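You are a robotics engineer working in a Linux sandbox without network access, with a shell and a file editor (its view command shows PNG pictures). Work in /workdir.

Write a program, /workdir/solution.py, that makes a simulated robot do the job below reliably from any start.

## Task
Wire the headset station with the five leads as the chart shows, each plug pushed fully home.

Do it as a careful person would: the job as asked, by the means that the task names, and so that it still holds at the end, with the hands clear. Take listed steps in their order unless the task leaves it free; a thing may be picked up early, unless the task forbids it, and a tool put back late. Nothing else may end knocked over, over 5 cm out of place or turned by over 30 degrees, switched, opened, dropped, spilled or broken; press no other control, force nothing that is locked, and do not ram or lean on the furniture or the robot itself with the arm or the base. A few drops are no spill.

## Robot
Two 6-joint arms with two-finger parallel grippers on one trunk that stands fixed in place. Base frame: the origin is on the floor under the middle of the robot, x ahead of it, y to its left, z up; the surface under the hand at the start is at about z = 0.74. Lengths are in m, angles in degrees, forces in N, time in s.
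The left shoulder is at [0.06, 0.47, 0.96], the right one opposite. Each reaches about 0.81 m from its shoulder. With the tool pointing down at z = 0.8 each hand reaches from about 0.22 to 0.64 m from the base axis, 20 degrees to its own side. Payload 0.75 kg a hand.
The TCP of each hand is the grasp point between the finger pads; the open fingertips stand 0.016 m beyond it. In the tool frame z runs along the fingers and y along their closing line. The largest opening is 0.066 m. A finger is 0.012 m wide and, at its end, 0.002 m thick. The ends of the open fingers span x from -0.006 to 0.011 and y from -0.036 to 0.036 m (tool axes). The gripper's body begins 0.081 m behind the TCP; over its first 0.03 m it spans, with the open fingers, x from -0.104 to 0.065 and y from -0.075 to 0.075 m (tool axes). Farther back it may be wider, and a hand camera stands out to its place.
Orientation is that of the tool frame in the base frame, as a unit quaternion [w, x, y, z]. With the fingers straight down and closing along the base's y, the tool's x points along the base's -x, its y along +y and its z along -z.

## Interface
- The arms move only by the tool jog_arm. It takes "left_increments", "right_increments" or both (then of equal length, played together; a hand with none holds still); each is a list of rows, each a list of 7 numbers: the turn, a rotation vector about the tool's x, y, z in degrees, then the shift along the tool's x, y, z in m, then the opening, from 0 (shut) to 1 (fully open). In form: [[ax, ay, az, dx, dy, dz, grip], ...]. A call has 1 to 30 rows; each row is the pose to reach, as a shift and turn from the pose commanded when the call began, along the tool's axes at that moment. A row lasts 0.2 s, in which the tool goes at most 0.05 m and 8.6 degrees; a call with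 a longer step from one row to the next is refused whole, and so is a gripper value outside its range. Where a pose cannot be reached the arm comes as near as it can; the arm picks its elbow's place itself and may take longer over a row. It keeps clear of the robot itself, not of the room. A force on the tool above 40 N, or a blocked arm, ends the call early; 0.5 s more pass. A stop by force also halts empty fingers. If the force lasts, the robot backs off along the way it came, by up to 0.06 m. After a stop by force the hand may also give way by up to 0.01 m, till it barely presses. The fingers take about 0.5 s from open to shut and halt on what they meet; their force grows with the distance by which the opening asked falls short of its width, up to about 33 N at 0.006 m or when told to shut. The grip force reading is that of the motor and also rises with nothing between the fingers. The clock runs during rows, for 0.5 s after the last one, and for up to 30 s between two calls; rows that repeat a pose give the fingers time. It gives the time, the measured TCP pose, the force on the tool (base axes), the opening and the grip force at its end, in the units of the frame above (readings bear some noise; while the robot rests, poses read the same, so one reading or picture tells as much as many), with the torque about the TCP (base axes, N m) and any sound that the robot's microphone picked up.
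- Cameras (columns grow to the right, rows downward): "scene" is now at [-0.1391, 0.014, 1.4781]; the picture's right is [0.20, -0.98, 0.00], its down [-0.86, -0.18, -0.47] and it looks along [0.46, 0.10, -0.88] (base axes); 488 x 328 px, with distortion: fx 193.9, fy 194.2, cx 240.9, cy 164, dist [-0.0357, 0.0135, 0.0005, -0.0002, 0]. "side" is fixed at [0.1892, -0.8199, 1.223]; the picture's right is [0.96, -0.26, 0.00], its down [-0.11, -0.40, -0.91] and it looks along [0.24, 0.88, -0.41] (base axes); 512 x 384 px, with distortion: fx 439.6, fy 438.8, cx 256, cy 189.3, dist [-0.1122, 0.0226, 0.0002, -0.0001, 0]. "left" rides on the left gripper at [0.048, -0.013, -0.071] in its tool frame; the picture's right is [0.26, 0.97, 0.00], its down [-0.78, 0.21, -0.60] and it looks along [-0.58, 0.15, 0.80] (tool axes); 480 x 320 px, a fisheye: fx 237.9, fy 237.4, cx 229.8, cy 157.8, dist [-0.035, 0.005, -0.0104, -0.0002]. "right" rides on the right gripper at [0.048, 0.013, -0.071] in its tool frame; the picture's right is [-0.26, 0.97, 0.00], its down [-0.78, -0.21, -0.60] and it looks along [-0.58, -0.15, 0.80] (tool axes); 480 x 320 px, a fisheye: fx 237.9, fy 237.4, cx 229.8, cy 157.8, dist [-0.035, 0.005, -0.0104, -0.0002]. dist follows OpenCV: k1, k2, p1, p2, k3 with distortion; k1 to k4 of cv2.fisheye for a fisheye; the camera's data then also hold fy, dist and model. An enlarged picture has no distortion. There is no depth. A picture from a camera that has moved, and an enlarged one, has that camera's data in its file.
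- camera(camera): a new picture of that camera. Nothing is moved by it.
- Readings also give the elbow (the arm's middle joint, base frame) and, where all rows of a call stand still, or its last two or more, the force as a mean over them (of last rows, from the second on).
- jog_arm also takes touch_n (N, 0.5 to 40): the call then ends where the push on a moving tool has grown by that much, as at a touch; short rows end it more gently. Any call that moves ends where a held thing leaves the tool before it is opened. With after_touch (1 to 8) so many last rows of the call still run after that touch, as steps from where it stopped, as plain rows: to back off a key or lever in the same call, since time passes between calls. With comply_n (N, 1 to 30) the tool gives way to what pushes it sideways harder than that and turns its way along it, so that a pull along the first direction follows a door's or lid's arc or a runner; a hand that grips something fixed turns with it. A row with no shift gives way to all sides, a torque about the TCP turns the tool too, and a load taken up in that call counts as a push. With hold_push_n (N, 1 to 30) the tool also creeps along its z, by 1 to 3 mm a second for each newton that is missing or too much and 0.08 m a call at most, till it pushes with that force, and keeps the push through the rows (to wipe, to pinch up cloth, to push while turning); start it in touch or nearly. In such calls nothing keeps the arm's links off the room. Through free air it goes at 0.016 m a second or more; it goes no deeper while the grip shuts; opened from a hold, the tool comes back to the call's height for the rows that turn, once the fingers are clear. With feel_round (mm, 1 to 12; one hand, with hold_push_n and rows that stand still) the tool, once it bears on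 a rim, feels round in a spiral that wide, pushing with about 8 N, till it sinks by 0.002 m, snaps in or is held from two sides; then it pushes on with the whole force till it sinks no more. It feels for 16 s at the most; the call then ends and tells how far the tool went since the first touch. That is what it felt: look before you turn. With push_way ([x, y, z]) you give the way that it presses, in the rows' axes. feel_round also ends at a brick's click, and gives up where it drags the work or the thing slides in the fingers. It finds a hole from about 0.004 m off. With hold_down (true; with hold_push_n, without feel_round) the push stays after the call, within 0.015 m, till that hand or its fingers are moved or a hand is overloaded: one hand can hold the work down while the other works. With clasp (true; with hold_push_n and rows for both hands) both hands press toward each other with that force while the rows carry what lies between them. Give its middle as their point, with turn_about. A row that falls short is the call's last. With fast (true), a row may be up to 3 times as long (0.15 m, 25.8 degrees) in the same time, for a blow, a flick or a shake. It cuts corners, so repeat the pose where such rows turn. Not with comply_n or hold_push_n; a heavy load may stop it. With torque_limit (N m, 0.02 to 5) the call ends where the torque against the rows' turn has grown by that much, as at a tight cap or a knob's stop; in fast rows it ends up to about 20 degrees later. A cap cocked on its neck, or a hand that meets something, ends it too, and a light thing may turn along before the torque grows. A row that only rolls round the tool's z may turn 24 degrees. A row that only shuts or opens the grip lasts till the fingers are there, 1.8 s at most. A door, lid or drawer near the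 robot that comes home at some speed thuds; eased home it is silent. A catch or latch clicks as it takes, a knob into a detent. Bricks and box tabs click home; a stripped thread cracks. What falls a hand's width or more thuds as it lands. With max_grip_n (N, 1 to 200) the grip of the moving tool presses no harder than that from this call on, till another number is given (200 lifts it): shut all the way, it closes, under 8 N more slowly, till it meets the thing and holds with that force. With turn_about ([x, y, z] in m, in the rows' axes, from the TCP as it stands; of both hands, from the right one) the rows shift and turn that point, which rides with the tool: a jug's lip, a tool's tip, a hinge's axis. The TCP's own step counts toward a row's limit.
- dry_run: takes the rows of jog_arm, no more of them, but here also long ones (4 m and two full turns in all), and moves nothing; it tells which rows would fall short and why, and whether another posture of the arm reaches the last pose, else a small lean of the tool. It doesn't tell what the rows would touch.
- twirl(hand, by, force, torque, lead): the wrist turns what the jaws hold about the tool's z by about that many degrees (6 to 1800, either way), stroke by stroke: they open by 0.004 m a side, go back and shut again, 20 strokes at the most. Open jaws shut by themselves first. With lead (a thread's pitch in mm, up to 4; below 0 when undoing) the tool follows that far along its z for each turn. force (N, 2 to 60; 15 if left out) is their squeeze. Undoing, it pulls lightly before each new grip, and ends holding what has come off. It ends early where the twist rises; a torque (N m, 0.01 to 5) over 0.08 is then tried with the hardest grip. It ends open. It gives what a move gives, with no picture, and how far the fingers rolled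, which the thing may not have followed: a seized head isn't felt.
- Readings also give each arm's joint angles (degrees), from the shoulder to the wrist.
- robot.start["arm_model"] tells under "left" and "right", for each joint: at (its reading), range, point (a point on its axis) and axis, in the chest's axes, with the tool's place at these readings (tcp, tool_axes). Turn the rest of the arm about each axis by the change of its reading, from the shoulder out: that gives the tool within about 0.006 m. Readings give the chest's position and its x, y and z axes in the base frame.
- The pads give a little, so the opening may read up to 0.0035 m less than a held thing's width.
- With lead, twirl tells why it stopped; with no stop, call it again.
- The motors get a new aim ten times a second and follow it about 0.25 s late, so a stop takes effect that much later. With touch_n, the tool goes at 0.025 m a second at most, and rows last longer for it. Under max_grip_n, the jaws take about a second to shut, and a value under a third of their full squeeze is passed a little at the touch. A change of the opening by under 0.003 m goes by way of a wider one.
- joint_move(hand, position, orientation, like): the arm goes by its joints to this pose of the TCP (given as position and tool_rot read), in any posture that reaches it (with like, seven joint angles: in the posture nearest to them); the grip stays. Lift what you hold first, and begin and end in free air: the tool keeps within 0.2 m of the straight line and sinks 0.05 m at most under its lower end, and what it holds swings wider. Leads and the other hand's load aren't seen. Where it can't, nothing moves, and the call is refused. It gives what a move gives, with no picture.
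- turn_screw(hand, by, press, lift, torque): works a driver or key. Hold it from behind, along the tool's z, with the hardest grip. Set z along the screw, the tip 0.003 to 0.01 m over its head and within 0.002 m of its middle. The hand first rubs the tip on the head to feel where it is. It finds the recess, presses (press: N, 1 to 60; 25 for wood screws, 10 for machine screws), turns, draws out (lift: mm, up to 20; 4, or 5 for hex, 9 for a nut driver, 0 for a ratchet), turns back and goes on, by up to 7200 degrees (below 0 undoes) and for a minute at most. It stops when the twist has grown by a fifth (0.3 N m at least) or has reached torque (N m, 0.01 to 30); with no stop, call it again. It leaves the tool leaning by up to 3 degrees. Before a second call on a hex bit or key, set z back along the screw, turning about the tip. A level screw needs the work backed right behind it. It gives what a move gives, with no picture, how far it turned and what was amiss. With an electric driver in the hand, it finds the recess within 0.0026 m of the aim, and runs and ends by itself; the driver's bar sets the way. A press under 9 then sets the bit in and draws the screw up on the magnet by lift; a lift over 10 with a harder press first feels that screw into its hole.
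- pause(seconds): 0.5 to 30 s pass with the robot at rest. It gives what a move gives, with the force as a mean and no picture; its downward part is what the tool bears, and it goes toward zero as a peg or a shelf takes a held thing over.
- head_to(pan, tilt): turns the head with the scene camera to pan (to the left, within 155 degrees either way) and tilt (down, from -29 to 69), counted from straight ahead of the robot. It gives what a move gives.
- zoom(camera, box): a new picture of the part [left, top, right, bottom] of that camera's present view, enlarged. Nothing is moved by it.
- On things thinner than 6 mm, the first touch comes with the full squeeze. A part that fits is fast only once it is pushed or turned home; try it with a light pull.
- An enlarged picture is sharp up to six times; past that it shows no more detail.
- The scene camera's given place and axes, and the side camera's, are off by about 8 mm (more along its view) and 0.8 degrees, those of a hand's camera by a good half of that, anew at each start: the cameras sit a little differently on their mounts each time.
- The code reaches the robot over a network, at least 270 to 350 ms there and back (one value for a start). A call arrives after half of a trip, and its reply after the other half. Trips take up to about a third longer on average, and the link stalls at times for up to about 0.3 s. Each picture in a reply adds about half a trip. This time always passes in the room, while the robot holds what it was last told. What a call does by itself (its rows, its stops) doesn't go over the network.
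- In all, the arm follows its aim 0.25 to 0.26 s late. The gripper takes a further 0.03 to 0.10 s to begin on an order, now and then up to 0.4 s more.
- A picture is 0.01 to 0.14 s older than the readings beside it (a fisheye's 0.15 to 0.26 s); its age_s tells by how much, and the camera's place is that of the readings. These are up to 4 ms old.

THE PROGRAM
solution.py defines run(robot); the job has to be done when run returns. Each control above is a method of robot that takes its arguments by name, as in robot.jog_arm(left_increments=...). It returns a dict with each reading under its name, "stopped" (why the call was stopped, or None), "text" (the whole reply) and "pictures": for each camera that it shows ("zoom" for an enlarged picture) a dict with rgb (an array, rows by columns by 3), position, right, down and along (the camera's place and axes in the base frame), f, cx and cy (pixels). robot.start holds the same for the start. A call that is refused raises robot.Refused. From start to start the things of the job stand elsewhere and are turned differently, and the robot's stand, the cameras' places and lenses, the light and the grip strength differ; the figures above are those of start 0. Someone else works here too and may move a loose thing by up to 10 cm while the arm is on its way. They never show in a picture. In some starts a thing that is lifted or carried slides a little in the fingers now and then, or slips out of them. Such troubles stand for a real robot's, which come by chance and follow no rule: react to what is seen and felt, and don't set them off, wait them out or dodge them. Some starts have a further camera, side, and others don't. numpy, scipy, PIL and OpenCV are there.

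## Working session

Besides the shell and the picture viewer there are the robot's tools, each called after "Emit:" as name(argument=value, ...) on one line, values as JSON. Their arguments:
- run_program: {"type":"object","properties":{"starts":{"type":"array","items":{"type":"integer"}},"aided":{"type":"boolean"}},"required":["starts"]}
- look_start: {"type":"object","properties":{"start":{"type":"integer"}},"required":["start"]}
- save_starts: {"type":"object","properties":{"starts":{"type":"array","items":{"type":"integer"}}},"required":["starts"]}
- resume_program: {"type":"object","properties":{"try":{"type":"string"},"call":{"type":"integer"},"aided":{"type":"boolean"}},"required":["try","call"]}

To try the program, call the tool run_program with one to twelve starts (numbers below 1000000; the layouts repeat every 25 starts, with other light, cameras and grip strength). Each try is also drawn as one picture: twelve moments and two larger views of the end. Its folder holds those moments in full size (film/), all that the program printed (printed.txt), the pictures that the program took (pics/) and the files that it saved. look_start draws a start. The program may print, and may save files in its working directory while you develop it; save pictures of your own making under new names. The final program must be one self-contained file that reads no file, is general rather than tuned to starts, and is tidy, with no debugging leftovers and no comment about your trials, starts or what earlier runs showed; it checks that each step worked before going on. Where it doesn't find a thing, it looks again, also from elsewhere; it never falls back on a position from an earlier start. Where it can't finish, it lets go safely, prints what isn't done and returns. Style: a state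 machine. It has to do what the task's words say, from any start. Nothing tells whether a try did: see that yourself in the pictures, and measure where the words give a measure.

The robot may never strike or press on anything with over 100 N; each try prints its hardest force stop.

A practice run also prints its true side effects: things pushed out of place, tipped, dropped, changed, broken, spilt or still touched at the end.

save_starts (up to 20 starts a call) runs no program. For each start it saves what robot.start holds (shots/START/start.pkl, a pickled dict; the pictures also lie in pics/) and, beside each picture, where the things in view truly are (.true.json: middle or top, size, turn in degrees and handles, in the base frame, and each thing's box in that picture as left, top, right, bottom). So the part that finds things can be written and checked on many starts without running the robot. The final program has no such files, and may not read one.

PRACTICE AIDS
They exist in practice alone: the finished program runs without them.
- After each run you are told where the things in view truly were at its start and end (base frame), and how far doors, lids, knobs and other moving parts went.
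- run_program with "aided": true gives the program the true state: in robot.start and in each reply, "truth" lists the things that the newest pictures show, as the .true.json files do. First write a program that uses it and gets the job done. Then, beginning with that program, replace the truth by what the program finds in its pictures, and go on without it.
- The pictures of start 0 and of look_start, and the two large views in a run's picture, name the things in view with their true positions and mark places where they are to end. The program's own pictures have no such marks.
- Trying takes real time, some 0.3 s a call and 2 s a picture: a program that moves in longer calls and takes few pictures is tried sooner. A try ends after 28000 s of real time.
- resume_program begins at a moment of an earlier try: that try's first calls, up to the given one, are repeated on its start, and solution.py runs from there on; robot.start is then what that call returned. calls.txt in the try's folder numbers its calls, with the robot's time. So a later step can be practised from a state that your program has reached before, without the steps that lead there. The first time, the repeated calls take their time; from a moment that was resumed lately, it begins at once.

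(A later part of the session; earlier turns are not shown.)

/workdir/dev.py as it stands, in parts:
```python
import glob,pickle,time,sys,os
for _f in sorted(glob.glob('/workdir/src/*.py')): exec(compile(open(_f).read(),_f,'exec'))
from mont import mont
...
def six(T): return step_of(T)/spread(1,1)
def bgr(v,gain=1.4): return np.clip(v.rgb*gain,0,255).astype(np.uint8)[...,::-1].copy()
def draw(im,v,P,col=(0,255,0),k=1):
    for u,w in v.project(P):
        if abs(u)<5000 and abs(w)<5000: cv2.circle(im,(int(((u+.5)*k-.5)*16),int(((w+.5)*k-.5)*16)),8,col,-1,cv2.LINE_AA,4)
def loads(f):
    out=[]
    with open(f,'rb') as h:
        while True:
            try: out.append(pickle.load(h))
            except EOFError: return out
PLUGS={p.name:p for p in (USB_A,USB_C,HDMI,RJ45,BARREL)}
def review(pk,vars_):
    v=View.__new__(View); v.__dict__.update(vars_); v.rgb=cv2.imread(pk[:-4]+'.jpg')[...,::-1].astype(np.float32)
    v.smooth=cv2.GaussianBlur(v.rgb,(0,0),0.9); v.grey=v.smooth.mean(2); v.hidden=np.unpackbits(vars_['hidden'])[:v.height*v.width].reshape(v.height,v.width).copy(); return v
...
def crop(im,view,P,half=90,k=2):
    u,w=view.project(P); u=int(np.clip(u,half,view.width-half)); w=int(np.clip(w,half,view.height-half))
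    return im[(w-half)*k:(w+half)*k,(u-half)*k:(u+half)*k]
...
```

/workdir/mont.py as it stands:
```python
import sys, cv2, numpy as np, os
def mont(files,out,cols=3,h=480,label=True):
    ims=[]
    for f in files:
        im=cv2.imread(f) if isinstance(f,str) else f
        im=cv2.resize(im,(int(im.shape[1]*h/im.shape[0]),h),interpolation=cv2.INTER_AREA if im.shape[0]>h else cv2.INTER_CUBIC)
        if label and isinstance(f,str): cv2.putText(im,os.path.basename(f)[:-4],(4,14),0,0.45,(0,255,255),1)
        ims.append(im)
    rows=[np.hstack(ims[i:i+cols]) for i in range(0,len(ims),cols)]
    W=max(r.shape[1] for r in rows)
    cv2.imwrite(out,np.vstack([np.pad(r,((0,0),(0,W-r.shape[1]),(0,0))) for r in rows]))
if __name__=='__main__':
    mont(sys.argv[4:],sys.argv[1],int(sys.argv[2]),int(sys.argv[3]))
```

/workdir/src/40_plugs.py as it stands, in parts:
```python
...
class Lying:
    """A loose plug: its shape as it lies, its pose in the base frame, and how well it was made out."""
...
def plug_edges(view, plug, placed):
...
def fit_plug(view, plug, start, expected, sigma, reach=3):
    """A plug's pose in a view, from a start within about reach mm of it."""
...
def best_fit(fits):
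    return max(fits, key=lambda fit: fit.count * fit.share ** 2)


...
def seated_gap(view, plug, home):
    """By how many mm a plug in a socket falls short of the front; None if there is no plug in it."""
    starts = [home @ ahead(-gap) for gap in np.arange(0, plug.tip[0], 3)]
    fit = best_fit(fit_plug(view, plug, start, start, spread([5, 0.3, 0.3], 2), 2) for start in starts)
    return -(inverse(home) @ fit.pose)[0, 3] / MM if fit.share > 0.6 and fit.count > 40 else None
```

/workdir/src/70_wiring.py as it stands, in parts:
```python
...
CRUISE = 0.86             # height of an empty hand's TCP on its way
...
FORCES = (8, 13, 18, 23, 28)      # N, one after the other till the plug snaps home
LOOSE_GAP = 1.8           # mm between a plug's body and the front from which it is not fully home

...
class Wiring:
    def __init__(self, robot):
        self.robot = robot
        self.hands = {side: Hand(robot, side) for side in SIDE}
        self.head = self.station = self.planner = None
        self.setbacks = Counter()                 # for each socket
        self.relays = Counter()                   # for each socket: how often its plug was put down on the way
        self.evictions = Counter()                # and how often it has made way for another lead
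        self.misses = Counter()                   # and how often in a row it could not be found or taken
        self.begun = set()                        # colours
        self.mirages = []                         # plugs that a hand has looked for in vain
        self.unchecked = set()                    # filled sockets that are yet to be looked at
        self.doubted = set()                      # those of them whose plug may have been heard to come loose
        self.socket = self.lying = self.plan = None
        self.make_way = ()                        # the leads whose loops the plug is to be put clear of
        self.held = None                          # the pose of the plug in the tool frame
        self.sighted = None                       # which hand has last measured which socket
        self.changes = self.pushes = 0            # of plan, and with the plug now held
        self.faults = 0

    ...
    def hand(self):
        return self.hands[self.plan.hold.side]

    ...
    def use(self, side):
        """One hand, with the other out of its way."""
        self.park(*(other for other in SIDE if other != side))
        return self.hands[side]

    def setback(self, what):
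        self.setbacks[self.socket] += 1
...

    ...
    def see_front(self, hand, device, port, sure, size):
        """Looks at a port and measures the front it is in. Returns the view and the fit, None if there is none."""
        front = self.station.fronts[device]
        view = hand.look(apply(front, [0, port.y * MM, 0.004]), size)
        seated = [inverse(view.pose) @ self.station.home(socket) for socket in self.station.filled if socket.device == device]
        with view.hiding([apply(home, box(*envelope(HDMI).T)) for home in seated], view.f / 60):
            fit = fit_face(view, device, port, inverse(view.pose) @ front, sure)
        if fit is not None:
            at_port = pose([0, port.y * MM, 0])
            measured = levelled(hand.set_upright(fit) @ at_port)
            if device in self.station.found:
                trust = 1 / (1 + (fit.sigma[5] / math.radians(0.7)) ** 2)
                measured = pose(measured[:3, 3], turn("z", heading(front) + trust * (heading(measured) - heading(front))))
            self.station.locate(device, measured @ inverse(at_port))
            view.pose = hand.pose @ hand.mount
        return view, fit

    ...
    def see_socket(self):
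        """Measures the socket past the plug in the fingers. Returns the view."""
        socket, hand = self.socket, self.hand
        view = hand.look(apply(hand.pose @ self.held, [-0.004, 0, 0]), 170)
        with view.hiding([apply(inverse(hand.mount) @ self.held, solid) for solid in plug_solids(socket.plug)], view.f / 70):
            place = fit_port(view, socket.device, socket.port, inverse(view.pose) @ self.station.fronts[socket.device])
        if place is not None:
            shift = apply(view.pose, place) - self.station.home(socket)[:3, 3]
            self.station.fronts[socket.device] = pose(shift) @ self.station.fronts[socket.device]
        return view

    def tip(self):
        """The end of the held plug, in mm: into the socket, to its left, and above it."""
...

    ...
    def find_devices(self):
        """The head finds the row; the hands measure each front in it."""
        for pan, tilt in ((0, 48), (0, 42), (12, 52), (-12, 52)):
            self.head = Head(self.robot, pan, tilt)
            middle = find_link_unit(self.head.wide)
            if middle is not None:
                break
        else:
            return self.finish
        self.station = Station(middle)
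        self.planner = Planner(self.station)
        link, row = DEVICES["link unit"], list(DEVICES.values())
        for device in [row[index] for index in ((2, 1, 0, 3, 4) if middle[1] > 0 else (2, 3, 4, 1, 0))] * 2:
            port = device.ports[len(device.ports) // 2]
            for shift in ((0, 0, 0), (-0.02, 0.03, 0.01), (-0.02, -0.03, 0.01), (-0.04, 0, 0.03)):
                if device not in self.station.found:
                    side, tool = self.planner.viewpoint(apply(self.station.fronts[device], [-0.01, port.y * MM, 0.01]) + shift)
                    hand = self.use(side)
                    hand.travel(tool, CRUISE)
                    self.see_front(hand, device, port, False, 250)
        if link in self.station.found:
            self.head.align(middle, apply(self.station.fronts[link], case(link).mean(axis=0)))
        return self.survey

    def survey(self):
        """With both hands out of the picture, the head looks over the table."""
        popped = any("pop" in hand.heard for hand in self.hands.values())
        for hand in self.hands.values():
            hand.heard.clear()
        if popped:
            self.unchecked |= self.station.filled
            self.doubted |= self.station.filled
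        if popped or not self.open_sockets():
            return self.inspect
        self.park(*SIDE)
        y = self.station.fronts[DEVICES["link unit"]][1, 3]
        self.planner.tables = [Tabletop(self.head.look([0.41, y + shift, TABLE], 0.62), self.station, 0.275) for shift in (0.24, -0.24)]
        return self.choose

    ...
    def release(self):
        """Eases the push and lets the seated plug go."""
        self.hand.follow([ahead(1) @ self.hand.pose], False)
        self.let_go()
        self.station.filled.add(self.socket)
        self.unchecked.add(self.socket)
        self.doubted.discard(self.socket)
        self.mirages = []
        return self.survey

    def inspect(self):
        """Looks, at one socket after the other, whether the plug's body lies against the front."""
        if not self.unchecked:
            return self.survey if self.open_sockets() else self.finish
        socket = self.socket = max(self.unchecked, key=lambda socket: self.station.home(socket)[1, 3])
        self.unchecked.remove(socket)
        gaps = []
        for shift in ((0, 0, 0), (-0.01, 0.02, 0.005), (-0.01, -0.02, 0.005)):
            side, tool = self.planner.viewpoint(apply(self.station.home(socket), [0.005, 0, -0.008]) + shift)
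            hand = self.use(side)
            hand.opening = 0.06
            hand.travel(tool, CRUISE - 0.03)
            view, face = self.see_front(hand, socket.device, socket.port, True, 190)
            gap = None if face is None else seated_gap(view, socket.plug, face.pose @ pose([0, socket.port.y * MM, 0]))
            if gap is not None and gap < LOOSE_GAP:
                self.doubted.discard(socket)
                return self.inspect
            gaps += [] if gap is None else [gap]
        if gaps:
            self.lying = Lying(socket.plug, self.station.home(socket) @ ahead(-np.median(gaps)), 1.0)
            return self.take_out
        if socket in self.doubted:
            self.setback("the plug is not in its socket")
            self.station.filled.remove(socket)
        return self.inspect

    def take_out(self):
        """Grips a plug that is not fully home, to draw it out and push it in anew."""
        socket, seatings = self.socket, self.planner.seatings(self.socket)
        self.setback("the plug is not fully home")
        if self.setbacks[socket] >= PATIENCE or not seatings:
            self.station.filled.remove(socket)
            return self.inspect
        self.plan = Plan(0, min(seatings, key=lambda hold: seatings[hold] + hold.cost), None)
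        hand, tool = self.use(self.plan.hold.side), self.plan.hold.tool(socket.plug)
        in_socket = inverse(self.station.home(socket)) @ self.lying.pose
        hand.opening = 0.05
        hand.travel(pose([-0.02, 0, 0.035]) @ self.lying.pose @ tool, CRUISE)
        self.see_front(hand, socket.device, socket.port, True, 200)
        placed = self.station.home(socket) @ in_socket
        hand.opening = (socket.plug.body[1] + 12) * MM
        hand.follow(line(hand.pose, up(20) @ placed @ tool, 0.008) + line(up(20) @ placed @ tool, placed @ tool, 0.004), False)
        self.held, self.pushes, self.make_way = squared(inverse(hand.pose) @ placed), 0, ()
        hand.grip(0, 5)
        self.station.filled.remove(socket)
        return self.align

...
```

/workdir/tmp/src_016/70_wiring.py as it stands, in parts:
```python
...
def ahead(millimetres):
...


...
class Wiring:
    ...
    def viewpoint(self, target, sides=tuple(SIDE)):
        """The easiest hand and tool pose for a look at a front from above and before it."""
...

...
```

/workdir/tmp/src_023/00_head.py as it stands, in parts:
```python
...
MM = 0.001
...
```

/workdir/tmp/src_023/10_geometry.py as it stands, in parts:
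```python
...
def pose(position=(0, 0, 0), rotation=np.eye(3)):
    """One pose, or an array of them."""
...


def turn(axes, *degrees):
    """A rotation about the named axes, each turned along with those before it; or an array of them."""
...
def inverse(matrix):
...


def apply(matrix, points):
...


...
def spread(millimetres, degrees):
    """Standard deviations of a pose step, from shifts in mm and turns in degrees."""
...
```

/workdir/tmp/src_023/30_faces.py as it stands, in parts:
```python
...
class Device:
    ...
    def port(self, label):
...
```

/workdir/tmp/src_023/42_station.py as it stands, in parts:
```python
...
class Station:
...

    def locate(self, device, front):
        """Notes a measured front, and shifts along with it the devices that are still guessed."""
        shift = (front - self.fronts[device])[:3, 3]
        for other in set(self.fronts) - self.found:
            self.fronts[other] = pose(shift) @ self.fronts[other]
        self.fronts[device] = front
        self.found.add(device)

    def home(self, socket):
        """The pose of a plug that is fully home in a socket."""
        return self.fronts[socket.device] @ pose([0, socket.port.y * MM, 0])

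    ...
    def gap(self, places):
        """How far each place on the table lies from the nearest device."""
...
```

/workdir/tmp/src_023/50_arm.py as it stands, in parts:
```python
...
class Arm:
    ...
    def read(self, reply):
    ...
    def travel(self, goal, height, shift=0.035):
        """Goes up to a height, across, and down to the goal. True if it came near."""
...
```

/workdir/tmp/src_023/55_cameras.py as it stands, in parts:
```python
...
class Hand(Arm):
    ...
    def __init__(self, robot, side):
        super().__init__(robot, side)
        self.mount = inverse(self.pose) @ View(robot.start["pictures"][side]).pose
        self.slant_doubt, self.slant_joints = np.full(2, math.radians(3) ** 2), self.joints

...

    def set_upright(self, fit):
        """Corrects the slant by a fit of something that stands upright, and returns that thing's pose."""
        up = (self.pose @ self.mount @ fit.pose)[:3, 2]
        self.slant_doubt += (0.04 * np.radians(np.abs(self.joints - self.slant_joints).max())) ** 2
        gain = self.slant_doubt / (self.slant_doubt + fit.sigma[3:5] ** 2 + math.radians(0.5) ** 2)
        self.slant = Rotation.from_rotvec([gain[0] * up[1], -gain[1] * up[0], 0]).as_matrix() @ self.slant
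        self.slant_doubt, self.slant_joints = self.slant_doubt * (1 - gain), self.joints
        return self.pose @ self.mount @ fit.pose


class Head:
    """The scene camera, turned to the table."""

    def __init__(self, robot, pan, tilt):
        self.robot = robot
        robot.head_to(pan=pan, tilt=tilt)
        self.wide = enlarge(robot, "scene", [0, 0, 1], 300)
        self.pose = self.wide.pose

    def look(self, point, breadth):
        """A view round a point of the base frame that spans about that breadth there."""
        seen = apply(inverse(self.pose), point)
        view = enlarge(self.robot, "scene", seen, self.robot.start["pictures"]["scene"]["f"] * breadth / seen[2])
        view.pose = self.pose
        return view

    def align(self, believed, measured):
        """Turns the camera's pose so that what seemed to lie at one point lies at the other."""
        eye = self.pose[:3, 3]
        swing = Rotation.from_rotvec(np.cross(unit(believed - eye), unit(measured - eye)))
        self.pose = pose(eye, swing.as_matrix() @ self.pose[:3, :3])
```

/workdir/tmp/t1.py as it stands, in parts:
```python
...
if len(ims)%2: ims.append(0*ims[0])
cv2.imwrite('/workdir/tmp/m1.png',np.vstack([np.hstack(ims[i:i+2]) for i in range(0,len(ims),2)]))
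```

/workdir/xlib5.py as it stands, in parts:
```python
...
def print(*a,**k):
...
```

```bash
cd /workdir && python3 - <<'E'
p='src/55_cameras.py'; s=open(p).read()
old=s[s.index("    def set_upright"):s.index("class Head:")]
new='''    def set_square(self, fit, front):
        """Corrects the slant by a fit of a front, which is known to be turned like this one. Returns the fit's pose."""
        error = Rotation.from_matrix((front @ inverse(self.pose @ self.mount @ fit.pose))[:3, :3]).as_rotvec()
        self.slant_doubt += (0.04 * np.radians(np.abs(self.joints - self.slant_joints).max())) ** 2
        gain = self.slant_doubt / (self.slant_doubt + fit.sigma[3:] ** 2 + math.radians(0.5) ** 2)
        self.slant = Rotation.from_rotvec(gain * error).as_matrix() @ self.slant
        self.slant_doubt, self.slant_joints = self.slant_doubt * (1 - gain), self.joints
        return self.pose @ self.mount @ fit.pose


'''
s=s.replace(old,new).replace("np.full(2, math.radians(3) ** 2)","np.full(3, math.radians(4) ** 2)")
open(p,'w').write(s)
p='src/70_wiring.py'; s=open(p).read()
old=s[s.index("            at_port = pose([0, port.y * MM, 0])\n            measured = levelled"):s.index("            view.pose = hand.pose @ hand.mount\n")]
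new='''            at_port = [0, port.y * MM, 0]
            self.station.shift(device, apply(hand.set_square(fit, front), at_port) - apply(front, at_port))
'''
s=s.replace(old,new)
s=s.replace('''            shift = apply(view.pose, place) - self.station.home(socket)[:3, 3]
            self.station.fronts[socket.device] = pose(shift) @ self.station.fronts[socket.device]
''','''            self.station.shift(socket.device, apply(view.pose, place) - self.station.home(socket)[:3, 3])
''')
s=s.replace('''        if link in self.station.found:
            self.head.align''','''        if link in self.station.found:
            self.station.straighten()
            self.head.align''')
open(p,'w').write(s)
p='src/42_station.py'; s=open(p).read()
old=s[s.index("    def locate("):s.index("    def home(")]
new='''    def shift(self, device, step):
        """Corrects a front by a measured step, and along with it those that are still guessed."""
        for other in set(self.fronts) - self.found | {device}:
            self.fronts[other] = pose(step) @ self.fronts[other]
        self.found.add(device)

    def straighten(self):
        """Turns every front square to the row that the measured ones make."""
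        places = np.array([self.fronts[device][:3, 3] for device in self.found])
        x, y, _ = (places - places.mean(axis=0)).T
        facing = turn("z", -math.degrees(math.atan2(x @ y, y @ y + 0.1)))
        self.fronts = {device: pose(front[:3, 3], facing) for device, front in self.fronts.items()}

'''
s=s.replace(old,new); open(p,'w').write(s)
E
cat > tmp/ev3.py <<'E'
# seated-plug check on recorded inspect views
import sys; sys.path.insert(0,'/workdir')
from dev import *
ims=[]; n=0; bad=0
for f in sorted(glob.glob(f'/workdir/runs/{sys.argv[1]}/v/*inspect.pkl')):
    R=loads(f); face=[r for r in R if r[0]=='face']; gap=[r for r in R if r[0]=='gap']
    if not gap: print(f[14:],'no face'); continue
    _,v,a,t=gap[-1]; view=review(f,v); plug=PLUGS[a[0]]; home=a[1]
    G={}; _b=best_fit
    starts=[home @ ahead(-g) for g in np.arange(0, plug.tip[0], 3)]
    fit=best_fit(fit_plug(view, plug, s, s, spread([5, 0.3, 0.3], 2), 2) for s in starts); n+=1
    if fit.share<0.62:
        bad+=1; im=cv2.resize(bgr(view,1.8),None,fx=2,fy=2,interpolation=cv2.INTER_CUBIC); draw(im,view,apply(home,plug_edges(view,plug,home).points),(255,0,255),2)
        draw(im,view,apply(fit.pose,plug_edges(view,plug,fit.pose).points)[::2],(0,255,0),2)
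        im=crop(im,view,apply(home,[-0.015,0,0]),95).copy(); cv2.putText(im,'%s %s %.2f'%(f.split('/')[-3][4:],f.split('/')[-1][:5],fit.share),(4,14),0,0.5,(0,255,255),1); ims.append(cv2.resize(im,(300,300)))
print(n,bad)
ims=ims[:24]; ims+=[0*ims[0]]*(-len(ims)%6); cv2.imwrite('/workdir/tmp/m1.png',np.vstack([np.hstack(ims[i:i+6]) for i in range(0,len(ims),6)]))
E
python3 tmp/ev3.py '025*'
```

```text
106 21
```

View /workdir/tmp/m1.png

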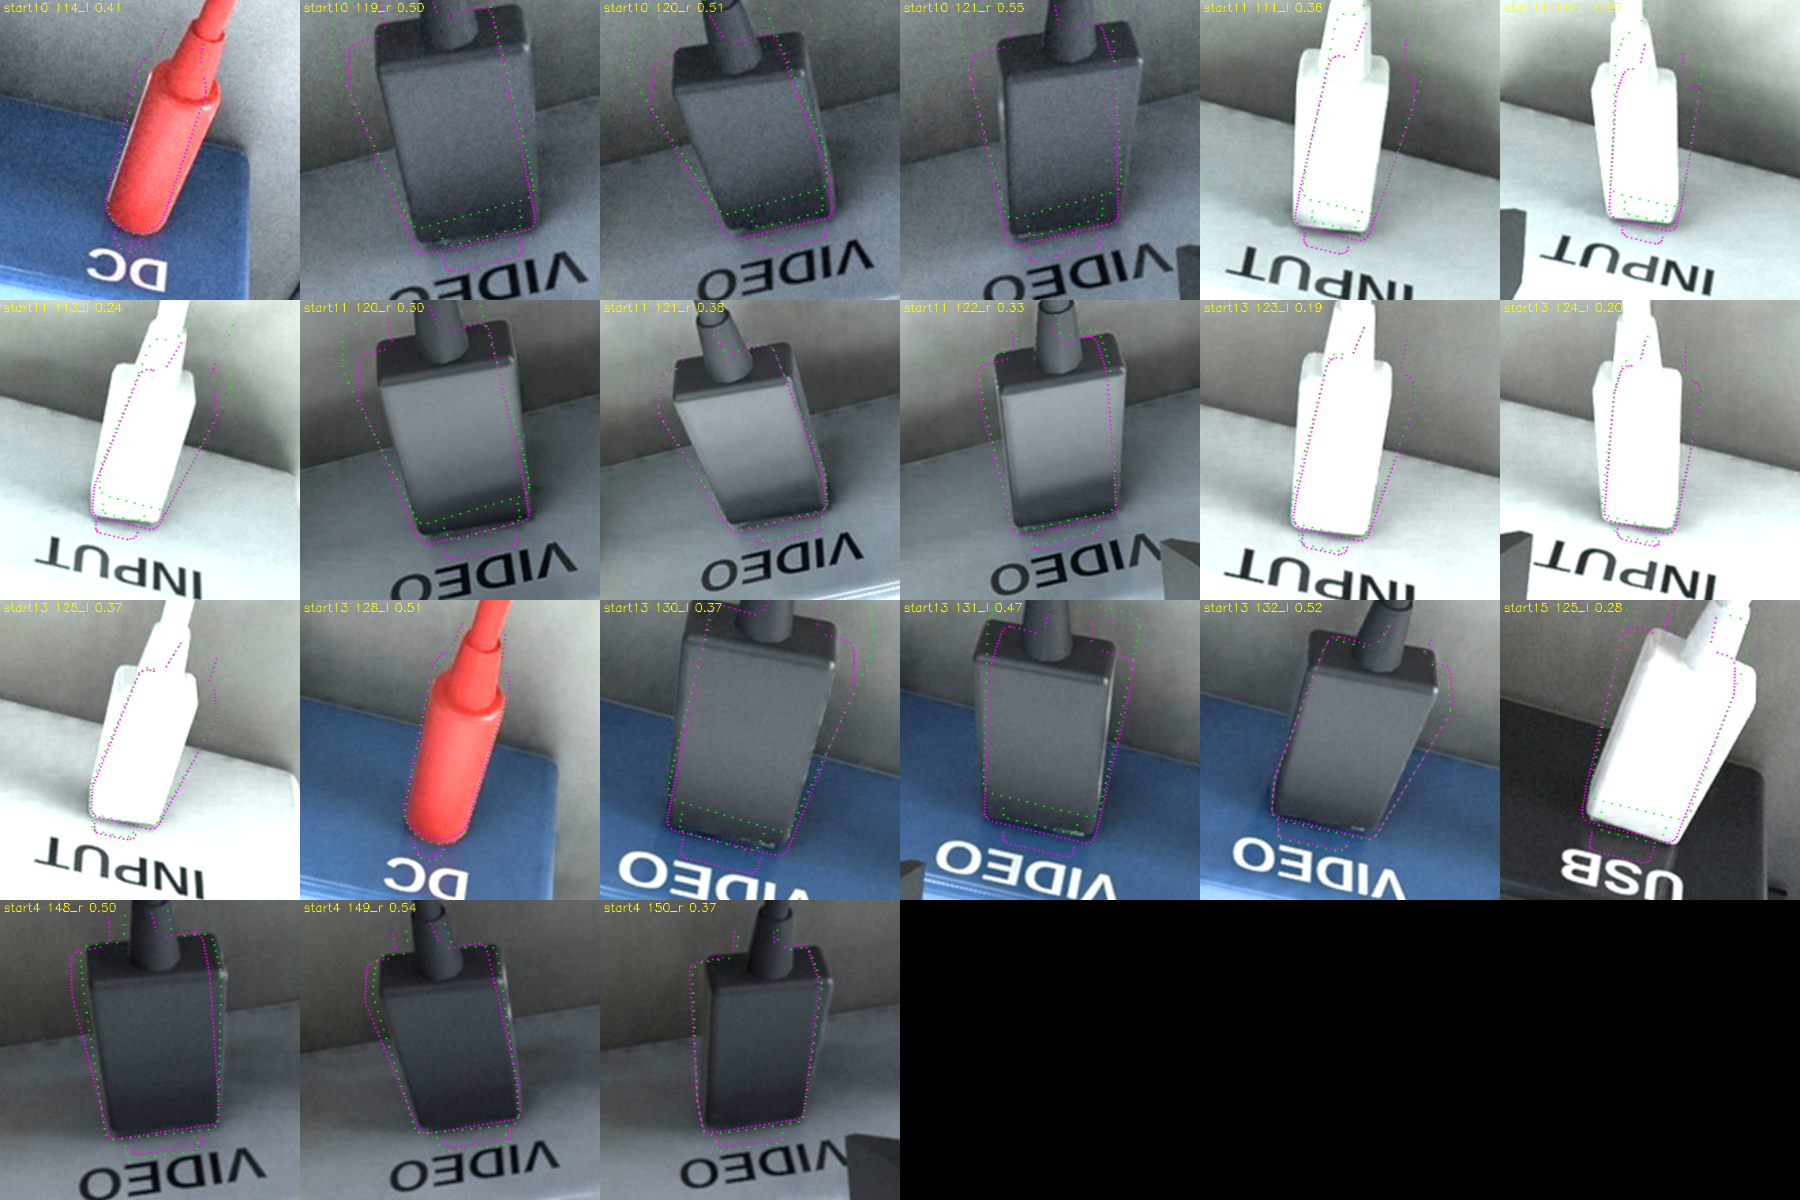

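```bash
cd /workdir && cat > tmp/hist.py <<'E'
import sys; sys.path.insert(0,'/workdir')
from dev import *
run,col=sys.argv[1:3]; last=None
for f in sorted(glob.glob(f'/workdir/runs/{run}/v/*.pkl')):
    t=loads(f)[0][3] or []
    s=[(tuple(int(round(c*1000)) for c in x['centre']),int(x['yaw']),x['tilt']) for x in t if x['name']==col+' plug' and x['centre'][2]>0.76]
    if s and s!=last: print(f.split('/')[-1][:-4],s); last=s
E
python3 tmp/hist.py 025_start10 black | head -14; echo; python3 tmp/hist.py 025_start13 white | head -12; echo; python3 tmp/hist.py 025_start11 white | head -12; echo;  python3 tmp/hist.py 025_start15 white | head -12
```

```text
058_r_align [((483, -210, 773), -90, 90)]
059_r_align [((498, -211, 769), -90, 89)]
060_s_survey [((518, -211, 769), -89, 88)]
073_r_align [((518, -208, 769), -96, 88), ((483, -6, 771), -90, 92)]
074_r_align [((518, -208, 769), -96, 88), ((496, -9, 772), -89, 89)]
075_s_survey [((518, -208, 768), -97, 89), ((518, -11, 769), -89, 86)]
102_r_align [((518, -208, 768), -97, 89), ((518, -11, 769), -89, 87)]
103_r_align [((518, -208, 768), -97, 89), ((518, -11, 769), -88, 87)]
111_l_inspect [((518, -207, 768), -97, 89), ((518, -11, 769), -88, 88)]

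018_l_align [((487, 354, 770), -89, 91)]
019_l_align [((500, 356, 769), -90, 88)]
020_s_survey [((519, 353, 768), -83, 89)]
025_l_align [((519, 353, 768), -83, 90), ((485, 240, 769), -91, 85)]
026_l_align [((519, 353, 768), -83, 90), ((499, 242, 769), -91, 89)]
027_s_survey [((519, 353, 768), -83, 90), ((518, 241, 768), -91, 90)]

102_l_align [((485, 192, 768), 91, 91)]
103_l_align [((498, 191, 768), 91, 91)]
104_s_survey [((519, 191, 769), 90, 88)]
109_l_align [((487, 304, 772), 90, 89), ((519, 191, 769), 89, 88)]
110_l_align [((501, 306, 772), 91, 87), ((519, 191, 769), 89, 88)]
111_l_inspect [((518, 302, 768), 98, 89), ((519, 192, 768), 89, 89)]

039_l_align [((487, 191, 768), -89, 88)]
040_l_align [((498, 191, 768), -90, 89)]
041_s_survey [((518, 191, 769), -90, 87)]
046_l_align [((487, 303, 772), -90, 84), ((518, 193, 769), -96, 88)]
047_l_align [((501, 305, 771), -90, 86), ((518, 193, 769), -96, 88)]
048_s_survey [((519, 306, 770), -90, 84), ((518, 193, 768), -96, 89)]
```

```bash
cd /workdir && grep -h ">>" runs/02[1-5]*/out.txt | awk '{$2="";print}' | cut -c1-90 | sort | uniq -c | sort -rn | head -12; python3 - <<'E'
p='src/40_plugs.py'; s=open(p).read()
old=s[s.index("    starts = [home @ ahead(-gap)"):s.index("    return -(inverse(home) @ fit.pose)")]
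new='''    starts = [home @ pose([-gap * MM, 0, 0], turn("z", yaw)) for gap in np.arange(0, plug.tip[0], 3) for yaw in (-7, 0, 7)]
    fit = best_fit(fit_plug(view, plug, start, start, spread([5, 1, 0.7], [2, 3, 3]), 2) for start in starts)
'''
s=s.replace(old,new); open(p,'w').write(s)
E
cat > tmp/ev3.py <<'E'
import sys; sys.path.insert(0,'/workdir')
from dev import *
import dev
out=[]; _b=best_fit; G={}
def bf(fits): G['f']=_b(fits); return G['f']
seated_gap.__globals__['best_fit']=bf
for f in sorted(glob.glob(f'/workdir/runs/{sys.argv[1]}/v/*inspect.pkl')):
    R=loads(f); gap=[r for r in R if r[0]=='gap']
    if not gap: continue
    _,v,a,t=gap[-1]; view=review(f,v); plug=PLUGS[a[0]]; g=seated_gap(view,plug,a[1]); out.append((plug.name,G['f'].share,np.nan if g is None else g))
    if g is None or g>1.5 or G['f'].share<0.75: print(f[14:-12],plug.name,'%.2f'%G['f'].share,g,six(inverse(a[1])@G['f'].pose))
for n in PLUGS: x=np.array([o[1:] for o in out if o[0]==n]); print(n,len(x),np.nanmean(x,0),np.nanstd(x,0))
E
python3 tmp/ev3.py '02[35]*'
```

```text
    157 >>  jog_arm None ['heard: snap']
      5 >>  jog_arm stopped in row 6 (left hand): the force on the tool passed its limit at 40 N (
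      2 >>  jog_arm stopped in row 8 (left hand): the force on the tool passed its limit at 40 N (
      2 >>  jog_arm stopped in row 5 (right hand): the force on the tool passed its limit at 40 N 
      2 >>  jog_arm None ['heard: pop']
      1 >>  jog_arm stopped in row 9 (right hand): the force on the tool passed its limit at 40 N 
      1 >>  jog_arm stopped in row 9 (left hand): the force on the tool passed its limit at 40 N (
      1 >>  jog_arm stopped in row 8 (right hand): the force on the tool passed its limit at 40 N 
      1 >>  jog_arm stopped in row 7 (right hand): the force on the tool passed its limit at 40 N 
      1 >>  jog_arm stopped in row 7 (left hand): the force on the tool passed its limit at 40 N (
      1 >>  jog_arm stopped in row 5 (left hand): the held thing left the tool; the commanded pose
      1 >>  jog_arm stopped in row 10 (left hand): the force on the tool passed its limit at 40 N 
023_start14/v/117_r RJ45 0.94 1.5389608217502153 [-1.54 -0.37  0.84  0.05  0.12  3.76]
025_start10/v/121_r HDMI 0.67 0.38740021426829363 [-0.39  1.14 -1.07  1.99  2.   -6.18]
025_start10/v/122_r RJ45 0.94 1.5675344886982023 [-1.57 -0.04  0.66  0.54 -0.09  0.29]
025_start12/v/104_r USB-A 0.95 1.741895784636363 [-1.74  0.24 -1.52  1.29  3.33 -1.67]
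025_start13/v/132_l HDMI 0.68 1.1363497144318557 [-1.14 -0.23 -0.53  0.27  0.83  5.69]
025_start4/v/133_r USB-A 0.89 1.970827936267308 [-1.97  0.55 -1.42  0.43  3.66 -1.61]
025_start4/v/134_r USB-A 0.90 1.6605382987819188 [-1.66  0.53 -1.63  0.16  3.71 -1.68]
025_start4/v/135_r USB-A 0.88 2.4493512216550024 [-2.45 -0.01 -0.79  0.79  2.55 -0.92]
025_start4/v/141_l barrel 0.74 0.6375220921732844 [-0.64  0.22  0.6  -0.17 -1.26 -0.18]
025_start4/v/144_r USB-A 0.92 2.274077318623058 [-2.27  0.69 -1.59 -0.65  2.93  0.75]
025_start4/v/145_r USB-A 0.90 2.035509767373461 [-2.04  0.61 -1.63 -0.63  3.1   0.36]
025_start4/v/148_r HDMI 0.71 -0.24263174059610537 [ 0.24 -0.67  0.77 -1.65 -3.06 -6.1 ]
025_start4/v/150_r HDMI 0.62 -0.251735904582176 [ 0.25 -0.49  0.63 -0.14 -2.29 -5.88]
025_start4/v/151_r RJ45 0.94 1.6056806739276341 [-1.61 -0.25  0.48  0.98 -0.65  3.85]
USB-A 38 [0.92 0.48] [0.04 0.82]
USB-C 15 [0.93 0.16] [0.04 0.62]
HDMI 29 [ 0.81 -0.  ] [0.07 0.65]
RJ45 20 [0.93 0.54] [0.03 0.71]
barrel 24 [ 0.93 -0.14] [0.07 0.79]
```

```bash
cd /workdir && python3 - <<'E'
p='src/70_wiring.py'; s=open(p).read()
s=s.replace("LOOSE_GAP = 1.8 ","LOOSE_GAP = 2.2 ")
old=s[s.index("        gaps = []\n        for shift in ((0, 0, 0), (-0.01, 0.02"):s.index("    def take_out(self):")]
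new='''        gaps, bare = [], 0
        for shift in ((0, 0, 0), (-0.01, 0.02, 0.005), (-0.01, -0.02, 0.005), (-0.02, 0, 0.01)):
            side, tool = self.planner.viewpoint(apply(self.station.home(socket), [0.005, 0, -0.008]) + shift)
            hand = self.use(side)
            hand.opening = 0.06
            hand.travel(tool, CRUISE - 0.03)
            view, face = self.see_front(hand, socket.device, socket.port, True, 190)
            if face is None:
                continue
            gap = seated_gap(view, socket.plug, face.pose @ pose([0, socket.port.y * MM, 0]))
            if gap is not None and gap < LOOSE_GAP:
                return self.inspect
            if face.share > 0.8:
                gaps += [] if gap is None else [gap]
                bare += gap is None
        if len(gaps) >= max(bare, 2):
            self.lying = Lying(socket.plug, self.station.home(socket) @ ahead(-np.median(gaps)), 1.0)
            return self.take_out
        if bare >= 3:
            self.setback("the plug is not in its socket")
            self.station.filled.remove(socket)
        return self.inspect

'''
s=s.replace(old,new)
s=s.replace("        self.doubted = set()                      # those of them whose plug may have been heard to come loose\n","")
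s=s.replace("            self.doubted |= self.station.filled\n","").replace("        self.doubted.discard(self.socket)\n","")
open(p,'w').write(s)
E
grep -n doubted src/*.py; f=$(grep -l "left the tool" runs/02[1-5]*/out.txt); echo $f; grep -B6 -A14 "left the tool" $f | cut -c1-200
```

```text
runs/021_start0/out.txt
       tip 488 [7.9 1.  8.8] F [-11.8  13.6  -1. ]
       tip 489 [18.7 -4.2 39.1] F [ 3.2 -3.1  2.9]
       tip 490 [11.9 -0.5 43. ] F [ 10.2 -10.7  -4.4]
       tip 491 [15.8  2.4 51.8] F [ 4.5 -5.1 -1.5]
!! red lead, link unit DC: the plug doesn't go in
[492 t1195 r932] give_back 
   >> 493 jog_arm stopped in row 5 (left hand): the held thing left the tool; the commanded pose is now the measured one ['stopped in row 5 (left hand): the held thing left the tool; the commanded pos
[493 t1196 r933] put_down 
       move 494 l err [ -1.    1.6 -12.4] [-0.4  0.5  0.4] F [ 10.8 -11.8   0.3] w 0.0
       move 496 l err [ 0.4 -1.8 -0.1] [ 0.4  0.3 -0. ] F [ 6.  -5.7 -2.2] w 0.0
       move 497 l err [ 0.2 -0.3  2.4] [ 0.2 -0.  -0.1] F [-0.6  0.6  0.7] w 0.0
       move 499 l err [ 0.6 -1.7  1.5] [ 0.4 -0.  -0.2] F [ 4.9 -5.4 -2.1] w 8.0
[499 t1211 r939] survey 
[502 t1216 r942] choose 
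     loose red barrel(414 35 -78 0.98)
     loose blue USB-A(360 386 36 0.99) USB-A(364 352 -6 1.00)
     order ('red', 'blue')
[502 t1216 r943] sight_socket red lead, link unit DC Hold(side='left', tilt=24, back=0.75) cost 0.97 spot None lying [416.7  20.3 745.9] -78
     face 124 link unit DC 1.00 191 d [ 0.5 -0.3 -0.3  0.1 -0.3 -0.6] sg [1.8 0.3 1.1 0.8 2.1 2.4] at [538.6  33.2 771.6   0.1  -0.3  -1.3]
[504 t1224 r946] sight_plug 
     lying 125 OK barrel 0.94 [421.2  11.4 745.4   0.    0.  -70.2] true red plug d[ 3.1 -8.5 -4.6] yaw 2 tilt 74 | barrel:0.98>0.00 barrel:0.98>0.94
```

```bash
cd /workdir && grep -H "lying .* NO" runs/025_start{10,11,13,15}/out.txt | sed 's/runs\/025_//; s/\/out.txt//' | cut -c1-210; grep -H "lying .* NO" runs/025_start4/out.txt | head -1 | cut -c1-210; python3 - <<'E'
import re,glob,subprocess
fs=[]
for s in (10,11,13,15,4):
    for l in open(f'runs/025_start{s}/out.txt'):
        m=re.match(r'     lying (\d+) NO',l)
        if m and (s!=4 or int(m[1])<100):
            g=glob.glob(f'runs/025_start{s}/v/{int(m[1]):03d}*.jpg'); fs.append(max(g,key=len))
print(fs); subprocess.run(['python3','mont.py','tmp/m1.png','4','420']+fs)
E
```

```text
start10:     lying 64 NO HDMI 0.90 [403.3 -38.  739.7   0.    0.   80.8] true black plug d[ 0.7  3.8 -5.3] yaw -2 tilt 90 | HDMI:0.90>0.34
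start10:     lying 68 NO HDMI 0.89 [406.5 -37.6 738.2   0.    0.   81. ] true black plug d[ 3.9  4.2 -6.8] yaw -2 tilt 90 | HDMI:0.89>0.36
start11:     lying 92 NO USB-C 0.67 [327.5  47.7 744.4   0.    0.   72. ] true white plug d[2.9 1.4 0.4] yaw 0 tilt 90 | 
start13:     lying 116 NO USB-A 0.97 [339.7  36.7 741.    0.    0.  116.7] true blue plug d[-4.1 13.4 -4. ] yaw 2 tilt 88 | USB-A:0.97>0.27
start15:     lying 25 NO USB-C 0.72 [308.6 109.7 745.3  -9.6 -15.7 -62.6] true white plug d[-64.8  69.4  -3.2] yaw -116 tilt 90 | USB-C:0.72>0.22
start15:     lying 28 NO USB-C 0.99 [367.8  49.8 744.4   0.    0.   54. ] true white plug d[ -8.  -15.3   0.4] yaw 1 tilt 90 | 
runs/025_start4/out.txt:     lying 24 NO USB-C 0.94 [380.9  75.9 744.4   0.    0.   60. ] true white plug d[-8.6 -4.1  0.4] yaw 1 tilt 90 | 
['runs/025_start10/v/064_r_grasp_o.jpg', 'runs/025_start10/v/068_r_grasp_o.jpg', 'runs/025_start11/v/092_l_sight_plug.jpg', 'runs/025_start13/v/116_r_grasp_o.jpg', 'runs/025_start15/v/025_l_grasp_o.jpg', 'runs/025_start15/v/028_l_sight_plug.jpg', 'runs/025_start4/v/024_l_sight_plug.jpg']
```

View /workdir/tmp/m1.png

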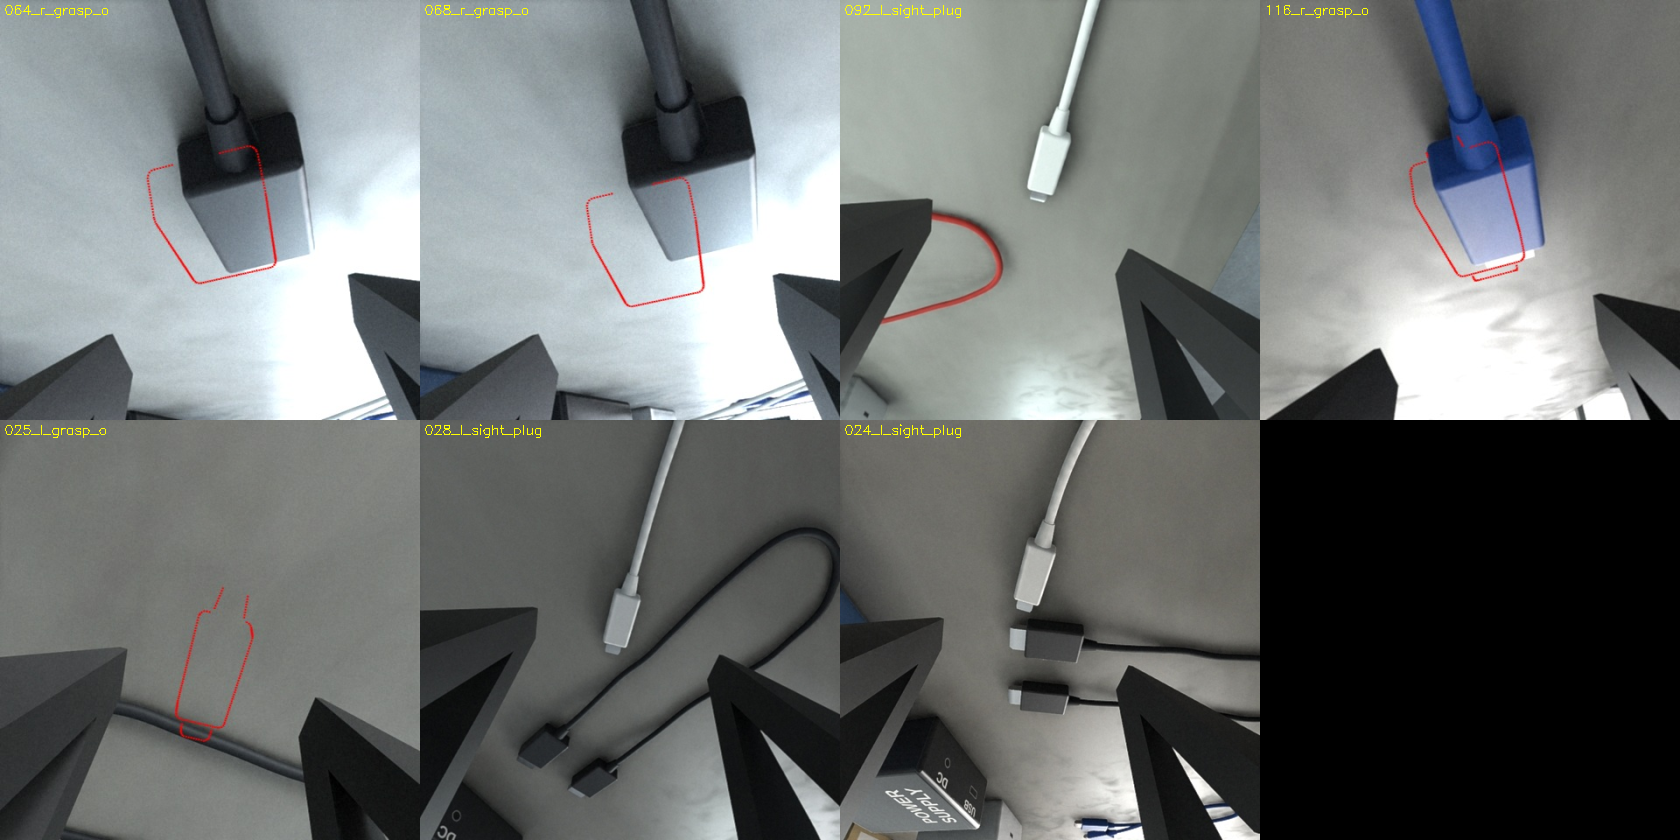

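```bash
cd /workdir && python3 tmp/t1.py white runs/025_start11/v/092_l_sight_plug runs/025_start15/v/028_l_sight_plug runs/025_start4/v/024_l_sight_plug runs/025_start15/v/024_l_sight_plug; python3 -c "
import cv2,numpy as np; im=cv2.imread('/workdir/tmp/m1.png'); im=cv2.resize(im,None,fx=0.5,fy=0.5,interpolation=cv2.INTER_AREA); o=cv2.resize(cv2.imread('/workdir/runs/025_start15/v/024_l_sight_plug_o.jpg'),(800,800)); cv2.imwrite('/workdir/tmp/m1.png',np.hstack([im,o]))"; grep -B3 -A3 "lying 24 " runs/025_start15/out.txt | cut -c1-220
```

```text
[69 t218 r266] sight_socket white lead, charger INPUT Hold(side='left', tilt=18, back=0.55) cost 0.27 spot None lying [367.8  49.8 744.4] 54
     face 23 charger INPUT 1.00 369 d [-0.2  0.7 -0.9  0.2  0.4  0. ] sg [0.6 0.2 0.4 0.6 0.8 1.2] at [536.3 298.4 773.7   0.2   0.4   0.1]
[71 t233 r273] sight_plug 
     lying 24 OK USB-C 0.72 [308.6 109.7 745.3  -9.6 -15.7 -62.6] true white plug d[-64.8  69.4  -3.2] yaw -116 tilt 90 | USB-C:0.50>0.72
[73 t239 r285] grasp white lead, charger INPUT Hold(side='left', tilt=3, back=0.75) cost 2.38 spot None lying [308.6 109.7 745.3] -63
       move 75 l err [ 0.7 -0.8  1.1] [-0.2 -0.3  0.1] F [-1.3  1.8 -1.5] w 40.0
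     lying 25 NO USB-C 0.72 [308.6 109.7 745.3  -9.6 -15.7 -62.6] true white plug d[-64.8  69.4  -3.2] yaw -116 tilt 90 | USB-C:0.72>0.22
```

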